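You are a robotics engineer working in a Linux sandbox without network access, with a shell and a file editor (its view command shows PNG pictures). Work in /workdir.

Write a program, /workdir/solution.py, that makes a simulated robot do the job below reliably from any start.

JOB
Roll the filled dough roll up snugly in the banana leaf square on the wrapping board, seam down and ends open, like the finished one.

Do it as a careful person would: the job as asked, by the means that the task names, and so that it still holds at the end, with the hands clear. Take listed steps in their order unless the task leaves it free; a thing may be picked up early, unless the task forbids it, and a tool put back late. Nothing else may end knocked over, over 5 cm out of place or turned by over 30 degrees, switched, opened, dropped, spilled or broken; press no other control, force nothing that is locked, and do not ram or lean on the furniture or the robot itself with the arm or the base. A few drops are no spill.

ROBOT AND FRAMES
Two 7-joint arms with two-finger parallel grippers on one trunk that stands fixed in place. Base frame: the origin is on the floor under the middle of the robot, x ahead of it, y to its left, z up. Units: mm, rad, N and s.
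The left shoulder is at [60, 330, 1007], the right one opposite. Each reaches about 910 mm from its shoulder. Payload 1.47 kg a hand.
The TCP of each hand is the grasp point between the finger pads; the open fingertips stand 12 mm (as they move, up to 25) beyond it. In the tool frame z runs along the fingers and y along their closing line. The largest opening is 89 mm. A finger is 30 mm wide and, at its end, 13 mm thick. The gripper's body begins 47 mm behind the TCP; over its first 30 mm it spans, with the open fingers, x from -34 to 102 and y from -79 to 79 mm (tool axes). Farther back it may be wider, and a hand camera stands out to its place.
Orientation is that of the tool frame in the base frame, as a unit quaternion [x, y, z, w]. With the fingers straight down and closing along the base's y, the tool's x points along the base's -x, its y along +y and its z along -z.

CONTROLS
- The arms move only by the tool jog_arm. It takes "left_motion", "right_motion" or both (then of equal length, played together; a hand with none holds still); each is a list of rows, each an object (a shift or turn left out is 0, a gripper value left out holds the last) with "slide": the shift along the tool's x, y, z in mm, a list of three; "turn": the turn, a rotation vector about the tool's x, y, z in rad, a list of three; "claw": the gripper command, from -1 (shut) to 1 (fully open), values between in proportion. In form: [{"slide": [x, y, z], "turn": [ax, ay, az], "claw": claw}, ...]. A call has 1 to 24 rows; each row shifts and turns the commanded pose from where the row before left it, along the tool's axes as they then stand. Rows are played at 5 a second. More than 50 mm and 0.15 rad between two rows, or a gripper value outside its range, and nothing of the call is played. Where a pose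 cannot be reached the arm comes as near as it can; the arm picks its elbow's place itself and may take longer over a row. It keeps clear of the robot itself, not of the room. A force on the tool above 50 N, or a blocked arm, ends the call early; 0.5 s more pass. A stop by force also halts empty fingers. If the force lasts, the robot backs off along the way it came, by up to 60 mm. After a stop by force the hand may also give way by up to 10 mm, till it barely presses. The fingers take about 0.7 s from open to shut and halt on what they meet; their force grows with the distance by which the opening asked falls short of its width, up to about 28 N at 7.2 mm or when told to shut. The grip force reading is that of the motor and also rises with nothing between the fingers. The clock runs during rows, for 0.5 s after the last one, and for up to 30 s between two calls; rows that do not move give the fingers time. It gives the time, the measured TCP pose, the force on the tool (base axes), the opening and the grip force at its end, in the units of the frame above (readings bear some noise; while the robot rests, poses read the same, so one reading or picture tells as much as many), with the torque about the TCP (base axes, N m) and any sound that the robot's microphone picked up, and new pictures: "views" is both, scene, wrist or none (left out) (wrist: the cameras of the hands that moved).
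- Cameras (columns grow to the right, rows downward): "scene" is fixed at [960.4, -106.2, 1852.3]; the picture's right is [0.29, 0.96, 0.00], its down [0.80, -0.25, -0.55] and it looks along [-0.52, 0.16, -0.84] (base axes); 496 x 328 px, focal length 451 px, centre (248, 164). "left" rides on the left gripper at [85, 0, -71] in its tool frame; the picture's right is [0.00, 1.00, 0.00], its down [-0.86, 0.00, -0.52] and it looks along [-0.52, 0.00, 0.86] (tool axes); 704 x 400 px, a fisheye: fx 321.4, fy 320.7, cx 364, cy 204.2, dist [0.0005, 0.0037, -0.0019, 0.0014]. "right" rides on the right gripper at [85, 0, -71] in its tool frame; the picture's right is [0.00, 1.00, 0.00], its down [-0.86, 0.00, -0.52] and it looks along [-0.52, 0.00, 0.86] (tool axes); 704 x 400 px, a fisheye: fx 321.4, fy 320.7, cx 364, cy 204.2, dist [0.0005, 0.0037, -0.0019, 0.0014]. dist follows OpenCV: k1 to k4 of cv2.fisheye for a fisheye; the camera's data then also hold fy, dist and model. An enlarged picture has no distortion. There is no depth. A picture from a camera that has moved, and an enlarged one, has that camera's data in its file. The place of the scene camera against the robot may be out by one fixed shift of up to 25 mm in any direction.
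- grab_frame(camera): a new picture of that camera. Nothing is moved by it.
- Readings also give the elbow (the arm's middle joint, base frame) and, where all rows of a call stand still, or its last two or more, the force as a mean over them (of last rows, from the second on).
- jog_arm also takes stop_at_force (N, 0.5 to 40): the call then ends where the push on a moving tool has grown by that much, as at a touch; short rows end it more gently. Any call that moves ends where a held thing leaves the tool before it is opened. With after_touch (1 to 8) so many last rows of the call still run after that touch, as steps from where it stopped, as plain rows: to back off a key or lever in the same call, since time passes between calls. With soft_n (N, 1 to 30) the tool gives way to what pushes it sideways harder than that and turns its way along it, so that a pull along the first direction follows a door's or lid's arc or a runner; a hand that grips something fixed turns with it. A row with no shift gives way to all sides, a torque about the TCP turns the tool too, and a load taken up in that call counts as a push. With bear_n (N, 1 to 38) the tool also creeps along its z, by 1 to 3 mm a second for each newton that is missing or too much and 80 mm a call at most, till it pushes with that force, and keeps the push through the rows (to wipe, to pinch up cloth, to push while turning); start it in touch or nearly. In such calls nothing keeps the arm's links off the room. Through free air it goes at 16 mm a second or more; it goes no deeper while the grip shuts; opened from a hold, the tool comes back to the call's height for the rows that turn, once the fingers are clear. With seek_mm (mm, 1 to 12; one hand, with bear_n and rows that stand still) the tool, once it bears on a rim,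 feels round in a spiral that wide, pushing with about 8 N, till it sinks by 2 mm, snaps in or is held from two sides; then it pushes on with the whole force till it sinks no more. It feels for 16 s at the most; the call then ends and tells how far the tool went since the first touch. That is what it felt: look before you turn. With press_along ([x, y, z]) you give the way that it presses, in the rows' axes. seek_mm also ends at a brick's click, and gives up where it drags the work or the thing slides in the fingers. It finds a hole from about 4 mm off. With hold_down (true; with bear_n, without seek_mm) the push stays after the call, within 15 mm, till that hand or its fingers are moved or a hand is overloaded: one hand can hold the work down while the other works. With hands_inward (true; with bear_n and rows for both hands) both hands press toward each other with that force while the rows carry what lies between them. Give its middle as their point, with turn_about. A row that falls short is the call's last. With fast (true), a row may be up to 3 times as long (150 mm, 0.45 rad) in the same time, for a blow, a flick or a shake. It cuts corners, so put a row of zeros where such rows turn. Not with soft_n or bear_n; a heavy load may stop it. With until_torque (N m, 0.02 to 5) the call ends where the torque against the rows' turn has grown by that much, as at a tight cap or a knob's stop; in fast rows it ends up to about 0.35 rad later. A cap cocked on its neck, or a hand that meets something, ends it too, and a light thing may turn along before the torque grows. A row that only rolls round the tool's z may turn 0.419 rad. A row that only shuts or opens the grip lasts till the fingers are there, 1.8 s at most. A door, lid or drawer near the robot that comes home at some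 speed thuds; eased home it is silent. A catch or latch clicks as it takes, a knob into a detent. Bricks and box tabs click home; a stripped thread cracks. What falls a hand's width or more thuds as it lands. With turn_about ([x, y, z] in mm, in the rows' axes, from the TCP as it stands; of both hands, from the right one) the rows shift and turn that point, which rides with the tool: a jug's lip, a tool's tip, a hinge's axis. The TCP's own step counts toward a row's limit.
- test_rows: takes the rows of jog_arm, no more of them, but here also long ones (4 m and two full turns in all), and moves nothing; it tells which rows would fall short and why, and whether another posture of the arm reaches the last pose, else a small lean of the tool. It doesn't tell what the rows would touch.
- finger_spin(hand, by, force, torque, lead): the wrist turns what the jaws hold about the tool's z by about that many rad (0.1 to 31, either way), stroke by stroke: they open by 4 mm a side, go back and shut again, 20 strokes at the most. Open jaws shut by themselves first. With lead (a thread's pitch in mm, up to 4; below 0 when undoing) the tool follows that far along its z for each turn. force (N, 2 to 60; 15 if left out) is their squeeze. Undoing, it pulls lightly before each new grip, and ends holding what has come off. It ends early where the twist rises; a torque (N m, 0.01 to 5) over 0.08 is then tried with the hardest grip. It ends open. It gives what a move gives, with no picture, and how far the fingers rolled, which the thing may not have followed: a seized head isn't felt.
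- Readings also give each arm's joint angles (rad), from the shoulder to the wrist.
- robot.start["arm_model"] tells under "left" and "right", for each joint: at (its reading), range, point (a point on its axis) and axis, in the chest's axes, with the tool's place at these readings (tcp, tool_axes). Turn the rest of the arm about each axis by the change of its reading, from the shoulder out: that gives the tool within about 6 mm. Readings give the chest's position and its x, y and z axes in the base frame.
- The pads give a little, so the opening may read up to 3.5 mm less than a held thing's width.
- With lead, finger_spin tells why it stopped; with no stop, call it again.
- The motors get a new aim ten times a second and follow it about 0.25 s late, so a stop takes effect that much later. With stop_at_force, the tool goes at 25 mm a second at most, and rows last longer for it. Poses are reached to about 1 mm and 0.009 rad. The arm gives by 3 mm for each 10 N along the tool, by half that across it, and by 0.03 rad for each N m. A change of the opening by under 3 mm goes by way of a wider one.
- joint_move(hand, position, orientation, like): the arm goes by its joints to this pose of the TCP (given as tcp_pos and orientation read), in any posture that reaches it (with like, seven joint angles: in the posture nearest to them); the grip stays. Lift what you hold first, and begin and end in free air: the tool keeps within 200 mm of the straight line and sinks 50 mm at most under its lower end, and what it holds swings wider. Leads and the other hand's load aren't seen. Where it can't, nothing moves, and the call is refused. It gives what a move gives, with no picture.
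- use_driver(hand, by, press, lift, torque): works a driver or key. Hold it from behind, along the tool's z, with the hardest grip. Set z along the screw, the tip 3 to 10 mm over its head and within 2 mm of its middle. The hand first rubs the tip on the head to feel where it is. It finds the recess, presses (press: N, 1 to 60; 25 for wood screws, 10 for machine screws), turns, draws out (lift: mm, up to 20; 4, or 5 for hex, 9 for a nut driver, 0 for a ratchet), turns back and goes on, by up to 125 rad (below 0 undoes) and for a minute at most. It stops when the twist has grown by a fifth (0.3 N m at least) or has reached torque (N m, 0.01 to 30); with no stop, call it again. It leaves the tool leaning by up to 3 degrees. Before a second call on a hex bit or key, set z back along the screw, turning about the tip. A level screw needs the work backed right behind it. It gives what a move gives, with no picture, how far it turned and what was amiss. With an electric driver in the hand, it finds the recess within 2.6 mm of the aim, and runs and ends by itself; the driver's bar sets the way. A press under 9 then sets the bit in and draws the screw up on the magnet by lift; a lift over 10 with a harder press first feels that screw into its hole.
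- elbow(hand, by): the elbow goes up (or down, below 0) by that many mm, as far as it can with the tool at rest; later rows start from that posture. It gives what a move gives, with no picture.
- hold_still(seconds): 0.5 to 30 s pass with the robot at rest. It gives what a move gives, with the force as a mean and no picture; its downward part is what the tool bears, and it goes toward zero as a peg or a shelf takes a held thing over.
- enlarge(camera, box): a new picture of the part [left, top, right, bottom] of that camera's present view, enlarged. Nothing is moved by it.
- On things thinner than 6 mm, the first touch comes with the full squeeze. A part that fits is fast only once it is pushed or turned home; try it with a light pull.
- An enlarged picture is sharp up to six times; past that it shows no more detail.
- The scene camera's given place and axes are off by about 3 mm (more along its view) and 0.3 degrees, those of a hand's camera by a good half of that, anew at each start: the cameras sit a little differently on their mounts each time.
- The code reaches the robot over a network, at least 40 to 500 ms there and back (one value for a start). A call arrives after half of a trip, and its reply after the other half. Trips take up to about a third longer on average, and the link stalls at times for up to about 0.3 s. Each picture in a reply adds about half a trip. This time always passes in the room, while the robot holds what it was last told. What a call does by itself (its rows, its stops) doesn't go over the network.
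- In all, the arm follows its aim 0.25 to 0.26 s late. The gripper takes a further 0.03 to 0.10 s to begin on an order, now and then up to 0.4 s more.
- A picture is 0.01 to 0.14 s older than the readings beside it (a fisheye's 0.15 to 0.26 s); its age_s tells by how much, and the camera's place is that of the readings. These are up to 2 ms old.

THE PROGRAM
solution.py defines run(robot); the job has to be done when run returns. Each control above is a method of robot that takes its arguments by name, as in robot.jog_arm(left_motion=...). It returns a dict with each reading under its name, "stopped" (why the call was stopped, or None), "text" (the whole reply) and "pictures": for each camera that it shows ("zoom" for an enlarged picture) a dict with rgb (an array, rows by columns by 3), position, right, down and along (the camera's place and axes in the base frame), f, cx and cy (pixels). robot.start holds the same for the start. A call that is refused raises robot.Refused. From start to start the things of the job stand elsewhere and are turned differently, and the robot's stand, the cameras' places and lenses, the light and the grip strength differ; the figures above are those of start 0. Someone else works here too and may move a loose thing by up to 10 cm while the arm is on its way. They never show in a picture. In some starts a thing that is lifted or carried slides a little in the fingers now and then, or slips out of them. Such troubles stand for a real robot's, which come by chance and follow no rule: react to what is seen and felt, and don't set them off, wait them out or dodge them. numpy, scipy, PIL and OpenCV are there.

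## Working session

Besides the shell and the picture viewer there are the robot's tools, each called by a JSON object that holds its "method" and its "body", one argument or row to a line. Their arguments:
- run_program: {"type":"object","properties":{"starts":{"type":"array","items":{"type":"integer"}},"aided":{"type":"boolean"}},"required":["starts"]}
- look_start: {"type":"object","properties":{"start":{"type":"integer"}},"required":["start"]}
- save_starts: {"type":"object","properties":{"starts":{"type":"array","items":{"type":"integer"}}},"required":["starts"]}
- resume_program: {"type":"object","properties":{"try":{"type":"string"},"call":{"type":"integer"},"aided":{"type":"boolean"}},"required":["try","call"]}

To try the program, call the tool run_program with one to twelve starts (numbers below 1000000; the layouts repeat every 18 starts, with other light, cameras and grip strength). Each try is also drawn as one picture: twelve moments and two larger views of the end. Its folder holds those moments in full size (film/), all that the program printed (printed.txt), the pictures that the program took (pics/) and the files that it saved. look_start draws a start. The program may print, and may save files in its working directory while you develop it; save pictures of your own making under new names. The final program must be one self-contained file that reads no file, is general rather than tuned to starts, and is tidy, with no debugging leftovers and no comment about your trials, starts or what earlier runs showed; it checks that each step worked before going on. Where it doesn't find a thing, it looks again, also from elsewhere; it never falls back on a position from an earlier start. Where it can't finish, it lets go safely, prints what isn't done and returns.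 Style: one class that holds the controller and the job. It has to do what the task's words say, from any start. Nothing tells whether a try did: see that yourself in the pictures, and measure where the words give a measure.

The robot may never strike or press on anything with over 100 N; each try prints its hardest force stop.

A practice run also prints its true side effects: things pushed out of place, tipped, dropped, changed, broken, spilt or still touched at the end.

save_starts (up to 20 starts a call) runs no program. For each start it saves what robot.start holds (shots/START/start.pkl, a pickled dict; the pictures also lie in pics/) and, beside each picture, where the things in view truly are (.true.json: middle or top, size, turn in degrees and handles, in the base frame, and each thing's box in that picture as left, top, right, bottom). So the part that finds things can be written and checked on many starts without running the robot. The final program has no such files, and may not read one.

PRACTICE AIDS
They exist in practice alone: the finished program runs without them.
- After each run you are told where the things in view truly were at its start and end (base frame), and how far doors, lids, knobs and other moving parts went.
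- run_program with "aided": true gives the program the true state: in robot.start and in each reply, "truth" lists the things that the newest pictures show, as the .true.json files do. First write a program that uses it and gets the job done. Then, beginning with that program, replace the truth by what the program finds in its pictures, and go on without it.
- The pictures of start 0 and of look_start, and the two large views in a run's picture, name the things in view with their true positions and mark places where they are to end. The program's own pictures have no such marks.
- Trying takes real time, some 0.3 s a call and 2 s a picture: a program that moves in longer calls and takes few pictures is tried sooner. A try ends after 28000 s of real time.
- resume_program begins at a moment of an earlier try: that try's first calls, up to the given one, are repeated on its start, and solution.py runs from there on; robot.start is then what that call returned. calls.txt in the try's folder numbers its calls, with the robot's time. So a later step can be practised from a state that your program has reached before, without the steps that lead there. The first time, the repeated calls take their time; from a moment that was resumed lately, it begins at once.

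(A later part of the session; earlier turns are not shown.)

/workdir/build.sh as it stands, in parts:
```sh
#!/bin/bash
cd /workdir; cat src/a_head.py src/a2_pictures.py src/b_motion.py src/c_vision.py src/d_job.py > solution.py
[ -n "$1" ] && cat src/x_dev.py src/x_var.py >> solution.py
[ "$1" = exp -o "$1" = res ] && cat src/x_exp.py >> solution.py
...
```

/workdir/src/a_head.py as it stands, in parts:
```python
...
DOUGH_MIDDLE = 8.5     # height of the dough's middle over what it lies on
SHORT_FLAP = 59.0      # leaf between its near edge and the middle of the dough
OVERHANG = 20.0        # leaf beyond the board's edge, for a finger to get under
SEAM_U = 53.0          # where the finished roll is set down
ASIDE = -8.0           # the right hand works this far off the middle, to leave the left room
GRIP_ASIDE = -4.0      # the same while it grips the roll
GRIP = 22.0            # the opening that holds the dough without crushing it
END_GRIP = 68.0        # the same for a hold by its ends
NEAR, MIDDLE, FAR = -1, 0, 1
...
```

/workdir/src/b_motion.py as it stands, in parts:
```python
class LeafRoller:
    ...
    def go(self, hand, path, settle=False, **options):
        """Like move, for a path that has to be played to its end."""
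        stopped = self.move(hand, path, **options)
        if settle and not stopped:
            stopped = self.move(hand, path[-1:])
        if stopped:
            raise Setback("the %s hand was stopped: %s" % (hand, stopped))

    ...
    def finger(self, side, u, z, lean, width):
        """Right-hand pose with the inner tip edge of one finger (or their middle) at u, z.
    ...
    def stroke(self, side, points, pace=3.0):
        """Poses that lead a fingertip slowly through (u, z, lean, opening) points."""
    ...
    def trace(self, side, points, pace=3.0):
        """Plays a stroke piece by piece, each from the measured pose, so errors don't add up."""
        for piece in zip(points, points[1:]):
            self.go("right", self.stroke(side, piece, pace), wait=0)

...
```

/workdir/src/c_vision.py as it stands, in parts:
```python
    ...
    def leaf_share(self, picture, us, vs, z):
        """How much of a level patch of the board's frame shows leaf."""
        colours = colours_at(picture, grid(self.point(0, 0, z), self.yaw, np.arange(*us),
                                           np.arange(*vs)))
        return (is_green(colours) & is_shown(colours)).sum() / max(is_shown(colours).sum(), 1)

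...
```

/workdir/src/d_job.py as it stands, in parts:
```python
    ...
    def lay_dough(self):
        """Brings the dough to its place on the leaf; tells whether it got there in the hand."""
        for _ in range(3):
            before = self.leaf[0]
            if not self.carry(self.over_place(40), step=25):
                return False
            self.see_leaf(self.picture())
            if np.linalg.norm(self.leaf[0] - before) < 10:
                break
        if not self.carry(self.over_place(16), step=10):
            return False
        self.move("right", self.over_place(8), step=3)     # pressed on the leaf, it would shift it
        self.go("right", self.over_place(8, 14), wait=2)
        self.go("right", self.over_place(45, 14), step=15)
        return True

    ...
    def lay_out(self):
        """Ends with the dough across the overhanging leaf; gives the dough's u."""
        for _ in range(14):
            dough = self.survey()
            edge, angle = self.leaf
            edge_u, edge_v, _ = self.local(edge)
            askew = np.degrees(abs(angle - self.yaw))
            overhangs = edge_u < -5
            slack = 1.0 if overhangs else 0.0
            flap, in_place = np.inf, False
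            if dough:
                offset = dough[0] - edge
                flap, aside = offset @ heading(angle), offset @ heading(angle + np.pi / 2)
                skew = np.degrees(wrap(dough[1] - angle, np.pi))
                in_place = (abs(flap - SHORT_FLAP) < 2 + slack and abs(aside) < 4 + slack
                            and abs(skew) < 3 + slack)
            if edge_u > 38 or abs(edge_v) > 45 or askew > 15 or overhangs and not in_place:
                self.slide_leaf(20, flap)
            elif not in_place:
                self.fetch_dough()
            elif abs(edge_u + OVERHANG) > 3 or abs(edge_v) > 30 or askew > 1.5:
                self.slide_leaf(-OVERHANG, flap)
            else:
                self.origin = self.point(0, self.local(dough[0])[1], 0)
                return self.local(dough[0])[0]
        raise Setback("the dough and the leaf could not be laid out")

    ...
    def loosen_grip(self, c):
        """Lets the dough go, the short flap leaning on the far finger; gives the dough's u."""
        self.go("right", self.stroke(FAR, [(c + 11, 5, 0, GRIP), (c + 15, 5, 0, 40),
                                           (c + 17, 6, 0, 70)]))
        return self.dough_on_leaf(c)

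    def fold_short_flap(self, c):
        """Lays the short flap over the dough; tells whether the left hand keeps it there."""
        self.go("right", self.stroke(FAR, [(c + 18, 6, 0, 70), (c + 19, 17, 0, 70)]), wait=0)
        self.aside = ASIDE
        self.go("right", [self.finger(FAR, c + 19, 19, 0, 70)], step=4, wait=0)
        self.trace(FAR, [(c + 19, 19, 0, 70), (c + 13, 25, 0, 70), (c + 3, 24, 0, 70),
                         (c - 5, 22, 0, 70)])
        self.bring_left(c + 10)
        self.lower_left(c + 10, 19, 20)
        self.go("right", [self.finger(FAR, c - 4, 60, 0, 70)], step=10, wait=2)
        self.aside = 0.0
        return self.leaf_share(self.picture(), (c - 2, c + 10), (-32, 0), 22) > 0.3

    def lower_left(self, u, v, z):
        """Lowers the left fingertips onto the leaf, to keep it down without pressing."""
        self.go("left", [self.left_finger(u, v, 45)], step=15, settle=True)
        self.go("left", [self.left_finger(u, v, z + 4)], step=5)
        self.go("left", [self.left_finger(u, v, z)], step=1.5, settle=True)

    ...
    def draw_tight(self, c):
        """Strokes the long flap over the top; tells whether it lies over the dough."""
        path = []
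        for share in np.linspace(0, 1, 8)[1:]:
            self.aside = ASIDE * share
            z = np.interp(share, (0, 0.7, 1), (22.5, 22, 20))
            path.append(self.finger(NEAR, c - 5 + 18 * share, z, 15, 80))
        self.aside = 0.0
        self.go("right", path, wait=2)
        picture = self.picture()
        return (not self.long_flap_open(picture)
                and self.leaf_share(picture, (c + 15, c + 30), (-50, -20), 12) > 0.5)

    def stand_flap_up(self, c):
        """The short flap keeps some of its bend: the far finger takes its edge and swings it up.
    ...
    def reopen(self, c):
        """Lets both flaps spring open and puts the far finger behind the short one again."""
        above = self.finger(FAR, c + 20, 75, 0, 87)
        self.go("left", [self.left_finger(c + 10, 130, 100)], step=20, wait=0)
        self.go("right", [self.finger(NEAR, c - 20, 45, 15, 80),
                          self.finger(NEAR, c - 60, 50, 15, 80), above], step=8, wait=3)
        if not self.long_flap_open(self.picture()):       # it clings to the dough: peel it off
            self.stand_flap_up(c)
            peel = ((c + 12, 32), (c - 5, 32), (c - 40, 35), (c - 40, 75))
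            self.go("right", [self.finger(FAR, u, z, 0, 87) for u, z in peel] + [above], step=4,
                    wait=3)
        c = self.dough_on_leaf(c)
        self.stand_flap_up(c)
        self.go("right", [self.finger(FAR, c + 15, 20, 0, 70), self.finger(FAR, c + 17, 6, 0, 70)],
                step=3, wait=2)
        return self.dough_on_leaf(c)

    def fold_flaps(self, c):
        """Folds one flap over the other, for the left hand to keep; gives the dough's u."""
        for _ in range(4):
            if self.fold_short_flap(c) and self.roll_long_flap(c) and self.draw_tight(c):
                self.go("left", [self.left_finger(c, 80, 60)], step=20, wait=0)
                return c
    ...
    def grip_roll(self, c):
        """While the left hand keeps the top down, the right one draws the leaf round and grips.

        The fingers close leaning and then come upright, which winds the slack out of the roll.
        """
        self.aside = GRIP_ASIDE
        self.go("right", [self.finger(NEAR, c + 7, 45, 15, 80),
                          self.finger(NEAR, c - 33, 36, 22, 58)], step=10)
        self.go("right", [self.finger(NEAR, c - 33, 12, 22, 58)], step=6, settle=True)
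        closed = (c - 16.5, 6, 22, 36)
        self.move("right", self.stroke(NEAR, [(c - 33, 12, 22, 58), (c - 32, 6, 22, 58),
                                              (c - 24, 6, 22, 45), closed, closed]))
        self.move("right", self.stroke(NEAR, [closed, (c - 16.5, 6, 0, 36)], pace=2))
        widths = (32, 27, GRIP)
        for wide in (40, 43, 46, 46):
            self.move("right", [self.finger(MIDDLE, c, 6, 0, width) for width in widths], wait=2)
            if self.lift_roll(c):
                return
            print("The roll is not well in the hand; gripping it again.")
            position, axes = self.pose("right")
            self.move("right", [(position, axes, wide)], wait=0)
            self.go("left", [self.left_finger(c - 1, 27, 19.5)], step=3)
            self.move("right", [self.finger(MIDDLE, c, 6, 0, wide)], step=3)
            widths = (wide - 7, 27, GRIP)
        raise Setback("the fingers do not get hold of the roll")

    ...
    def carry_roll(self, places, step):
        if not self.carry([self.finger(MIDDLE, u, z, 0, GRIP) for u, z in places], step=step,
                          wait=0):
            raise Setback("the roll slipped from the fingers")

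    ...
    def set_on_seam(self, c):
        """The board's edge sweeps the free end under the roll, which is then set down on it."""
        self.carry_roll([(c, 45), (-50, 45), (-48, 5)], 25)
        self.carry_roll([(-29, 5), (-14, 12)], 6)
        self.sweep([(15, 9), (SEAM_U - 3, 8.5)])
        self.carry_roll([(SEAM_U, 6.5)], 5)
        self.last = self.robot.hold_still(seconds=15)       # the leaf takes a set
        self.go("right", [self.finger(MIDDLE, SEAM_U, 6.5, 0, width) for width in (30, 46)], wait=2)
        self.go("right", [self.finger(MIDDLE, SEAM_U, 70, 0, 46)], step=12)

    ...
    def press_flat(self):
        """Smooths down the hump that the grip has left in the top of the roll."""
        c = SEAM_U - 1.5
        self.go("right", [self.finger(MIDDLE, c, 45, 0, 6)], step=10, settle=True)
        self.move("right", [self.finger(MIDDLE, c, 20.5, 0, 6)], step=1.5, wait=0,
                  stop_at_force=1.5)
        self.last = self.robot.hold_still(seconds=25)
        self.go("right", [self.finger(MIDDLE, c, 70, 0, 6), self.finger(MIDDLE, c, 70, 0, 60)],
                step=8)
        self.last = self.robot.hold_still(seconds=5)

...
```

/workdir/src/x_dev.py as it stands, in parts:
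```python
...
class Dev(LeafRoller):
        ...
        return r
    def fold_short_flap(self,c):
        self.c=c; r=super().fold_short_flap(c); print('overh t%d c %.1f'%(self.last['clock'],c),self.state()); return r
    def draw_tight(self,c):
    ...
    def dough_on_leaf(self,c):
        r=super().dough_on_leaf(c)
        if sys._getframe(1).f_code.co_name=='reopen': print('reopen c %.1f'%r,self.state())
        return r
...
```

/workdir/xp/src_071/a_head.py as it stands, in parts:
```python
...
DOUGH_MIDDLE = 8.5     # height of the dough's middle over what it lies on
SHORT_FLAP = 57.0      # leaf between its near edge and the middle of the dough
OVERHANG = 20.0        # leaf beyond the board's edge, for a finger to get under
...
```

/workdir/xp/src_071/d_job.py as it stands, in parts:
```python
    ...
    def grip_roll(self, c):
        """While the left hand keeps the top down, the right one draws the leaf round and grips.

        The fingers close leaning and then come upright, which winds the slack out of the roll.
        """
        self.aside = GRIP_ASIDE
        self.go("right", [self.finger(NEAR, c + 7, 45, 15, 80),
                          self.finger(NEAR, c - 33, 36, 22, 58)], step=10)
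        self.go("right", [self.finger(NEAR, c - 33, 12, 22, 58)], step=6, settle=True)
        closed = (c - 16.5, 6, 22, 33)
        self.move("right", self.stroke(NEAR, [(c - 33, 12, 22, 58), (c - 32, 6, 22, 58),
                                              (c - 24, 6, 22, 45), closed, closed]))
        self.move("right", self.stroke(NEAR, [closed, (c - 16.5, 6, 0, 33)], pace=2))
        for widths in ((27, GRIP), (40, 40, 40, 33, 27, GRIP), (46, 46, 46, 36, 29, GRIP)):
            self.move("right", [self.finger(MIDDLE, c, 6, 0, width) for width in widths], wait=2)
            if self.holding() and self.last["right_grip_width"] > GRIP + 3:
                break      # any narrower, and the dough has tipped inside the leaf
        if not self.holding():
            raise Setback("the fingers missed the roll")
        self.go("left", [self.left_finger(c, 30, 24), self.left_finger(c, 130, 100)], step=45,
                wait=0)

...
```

View /workdir/m.png

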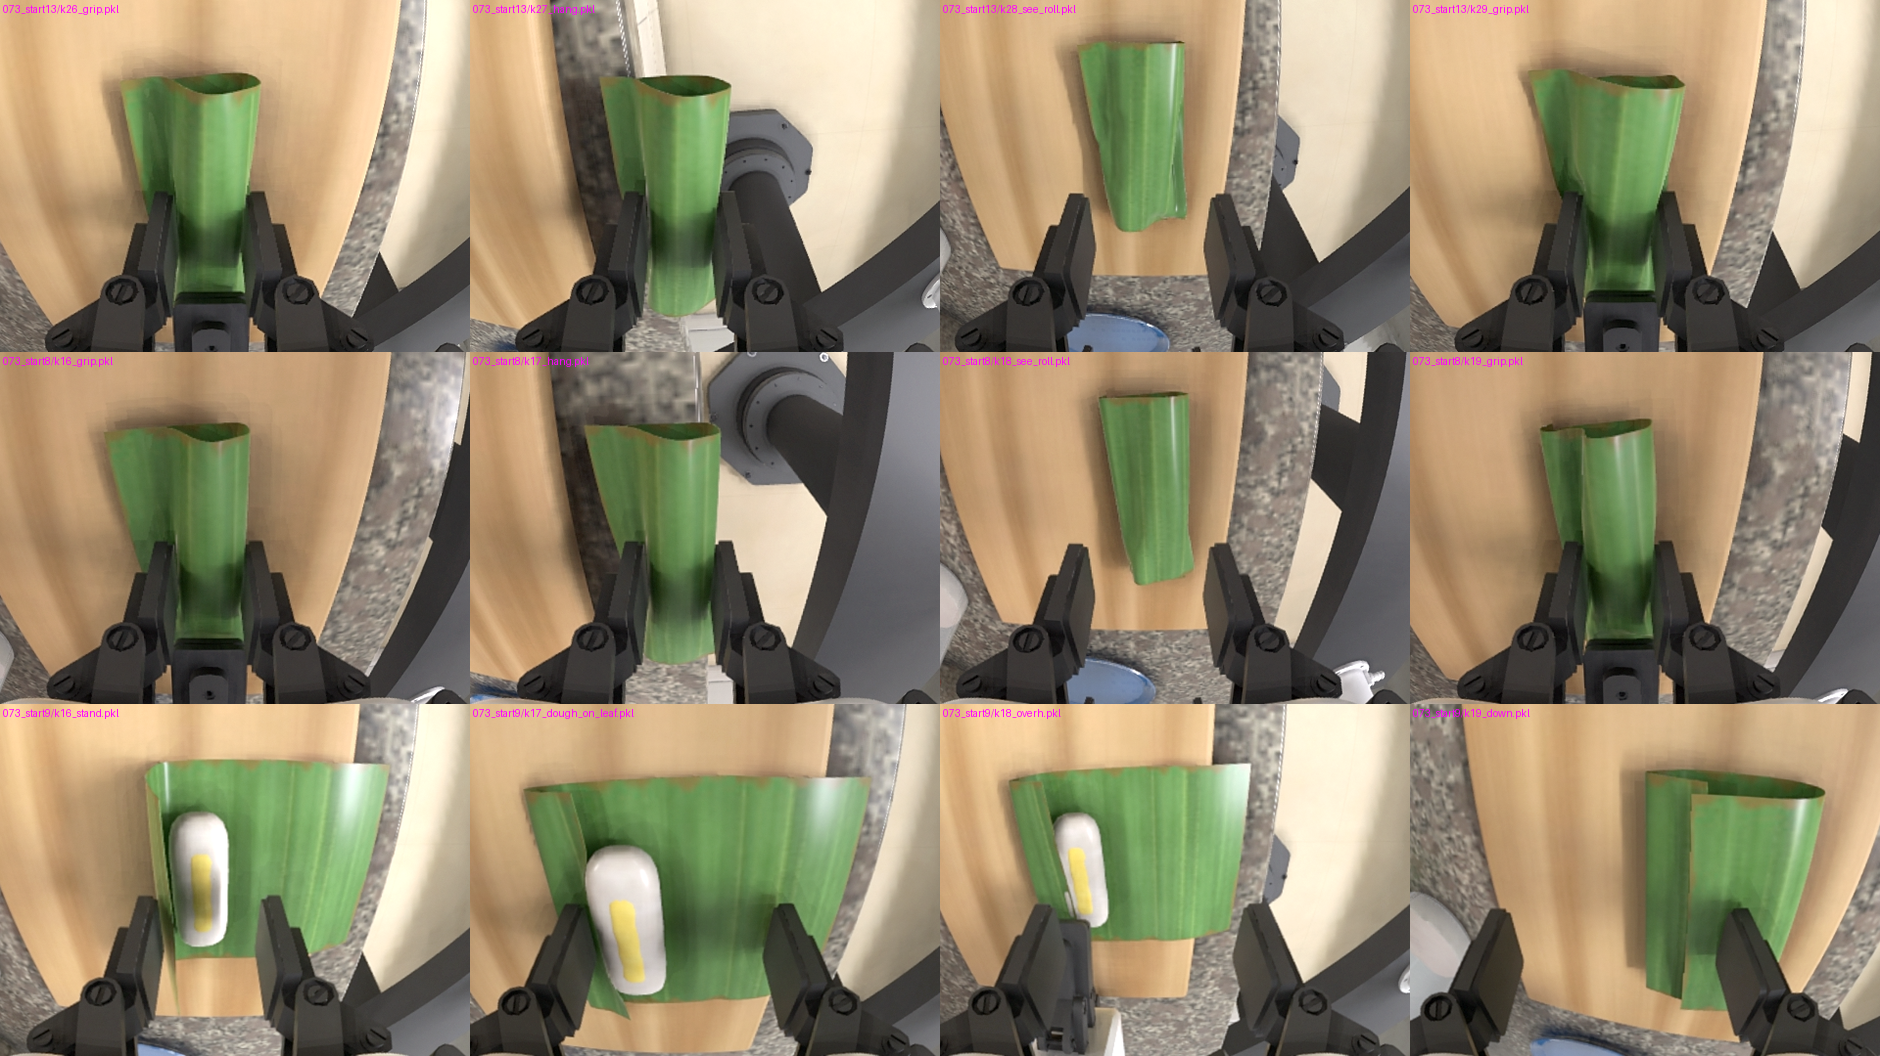

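```bash
cd /workdir; python3 - <<'E'
p='src/a_head.py'; s=open(p).read()
s=s.replace('SHORT_FLAP = 59.0','SHORT_FLAP = 57.0')
s=s.replace('''GRIP_ASIDE = -4.0      # the same while it grips the roll
''','''GRIPS_ASIDE = (-6.0, -22.0, -6.0)   # the same for each grip on the roll, if one won't do
''')
open(p,'w').write(s)
p='src/d_job.py'; s=open(p).read()
s=s.replace('''        closed = (c - 16.5, 6, 22, 36)''','''        closed = (c - 16.5, 6, 22, 33)''').replace('''[closed, (c - 16.5, 6, 0, 36)], pace=2))
        widths = (32, 27, GRIP)''','''[closed, (c - 16.5, 6, 0, 33)], pace=2))
        widths = (27, GRIP)''')
s=s.replace('''                in_place = (abs(flap - SHORT_FLAP) < 2 + slack and abs(aside) < 4 + slack
                            and abs(skew) < 3 + slack)''','''                in_place = (-2 - slack < flap - SHORT_FLAP < 1.3 + slack and abs(aside) < 4 + slack
                            and abs(skew) < 3 + slack)''')
s=s.replace('''        return self.dough_on_leaf(c)

    def fold_short_flap(self, c):
        """Lays the short flap over the dough; tells whether the left hand keeps it there."""
        self.go("right", self.stroke(FAR, [(c + 18, 6, 0, 70), (c + 19, 17, 0, 70)]), wait=0)
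        self.aside = ASIDE
        self.go("right", [self.finger(FAR, c + 19, 19, 0, 70)], step=4, wait=0)
        self.trace(FAR, [(c + 19, 19, 0, 70), (c + 13, 25, 0, 70), (c + 3, 24, 0, 70),
                         (c - 5, 22, 0, 70)])
''','''        c = self.dough_on_leaf(c)
        self.go("right", self.stroke(FAR, [(c + 18, 6, 0, 70), (c + 19, 17, 0, 70)]), wait=0)
        self.aside = ASIDE
        self.go("right", [self.finger(FAR, c + 19, 19, 0, 70)], step=4, wait=0)
        self.trace(FAR, [(c + 19, 19, 0, 70), (c + 13, 25, 0, 70)])
        return c

    def fold_short_flap(self, c):
        """Lays the short flap over the dough; tells whether the left hand keeps it there."""
        self.trace(FAR, [(c + 13, 25, 0, 70), (c + 3, 24, 0, 70), (c - 5, 22, 0, 70)])
''')
s=s.replace('''"""Lets the dough go, the short flap leaning on the far finger; gives the dough's u."""''','''"""Lets the dough go, the far finger keeping the short flap up; gives the dough's u."""''')
s=s.replace('''        self.stand_flap_up(c)
        self.go("right", [self.finger(FAR, c + 15, 20, 0, 70), self.finger(FAR, c + 17, 6, 0, 70)],
                step=3, wait=2)
        return self.dough_on_leaf(c)
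''','''        self.aside = ASIDE
        self.stand_flap_up(c)
        self.go("right", [self.finger(FAR, c + 13, 25, 0, 70)], step=3, wait=3)
        return self.dough_on_leaf(c)
''')
s=s.replace("self.leaf_share(picture, (c + 15, c + 30), (-50, -20), 12) > 0.5)","self.leaf_share(picture, (c + 5, c + 20), (-50, -25), 15) > 0.5)")
s=s.replace('''        self.aside = GRIP_ASIDE
''','')
s=s.replace('''        for _ in range(3):
            self.lower_left(c, 27, 19.5)
''','''        for self.aside in GRIPS_ASIDE:
            self.lower_left(c, 27, 19.5)
''')
s=s.replace('''        self.carry_roll([(c, 45), (-50, 45), (-48, 5)], 25)
        self.carry_roll([(-29, 5), (-14, 12)], 6)
''','''        self.carry_roll([(c, 45), (-50, 45), (-48, 2.5)], 25)
        self.carry_roll([(-36, 2.5), (-25, 2.5), (-19, 5.5), (-12, 12)], 5)
''')
s=s.replace('''        for self.aside in GRIPS_ASIDE:
            self.lower_left(c, 27, 19.5)
''','''        for aside in GRIPS_ASIDE:
            self.aside = aside
            self.lower_left(c, 27, 19.5)
''')
s=s.replace('''        c = SEAM_U - 1.5
        self.go("right", [self.finger(MIDDLE, c, 45, 0, 6)]''','''        c = SEAM_U - 1.5
        self.go("right", [self.finger(MIDDLE, c, 45, 0, 6)]''')
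open(p,'w').write(s)
p='src/x_dev.py'; s=open(p).read()
s=s.replace("def fold_short_flap(self,c):\n        self.c=c;","def fold_short_flap(self,c):\n        self.c=c;")
open(p,'w').write(s)
E
cat > src/x_var.py <<'E'
S=dict(SHORT_FLAP=61.)
VARIANTS={9:dict(ESC=1),3:dict(ESC=1),8:S,13:S,12:S,4:S,5:S,-1:{}}
E
./build.sh exp; sed -n '/def loosen_grip/,/def lower_left/p' src/d_job.py
```

```text
    def loosen_grip(self, c):
        """Lets the dough go, the far finger keeping the short flap up; gives the dough's u."""
        self.go("right", self.stroke(FAR, [(c + 11, 5, 0, GRIP), (c + 15, 5, 0, 40),
                                           (c + 17, 6, 0, 70)]))
        c = self.dough_on_leaf(c)
        self.go("right", self.stroke(FAR, [(c + 18, 6, 0, 70), (c + 19, 17, 0, 70)]), wait=0)
        self.aside = ASIDE
        self.go("right", [self.finger(FAR, c + 19, 19, 0, 70)], step=4, wait=0)
        self.trace(FAR, [(c + 19, 19, 0, 70), (c + 13, 25, 0, 70)])
        return c

    def fold_short_flap(self, c):
        """Lays the short flap over the dough; tells whether the left hand keeps it there."""
        self.trace(FAR, [(c + 13, 25, 0, 70), (c + 3, 24, 0, 70), (c - 5, 22, 0, 70)])
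        self.bring_left(c + 10)
        self.lower_left(c + 10, 19, 20)
        self.go("right", [self.finger(FAR, c - 4, 60, 0, 70)], step=10, wait=2)
        self.aside = 0.0
        return self.leaf_share(self.picture(), (c - 2, c + 10), (-32, 0), 22) > 0.3

    def lower_left(self, u, v, z):
```

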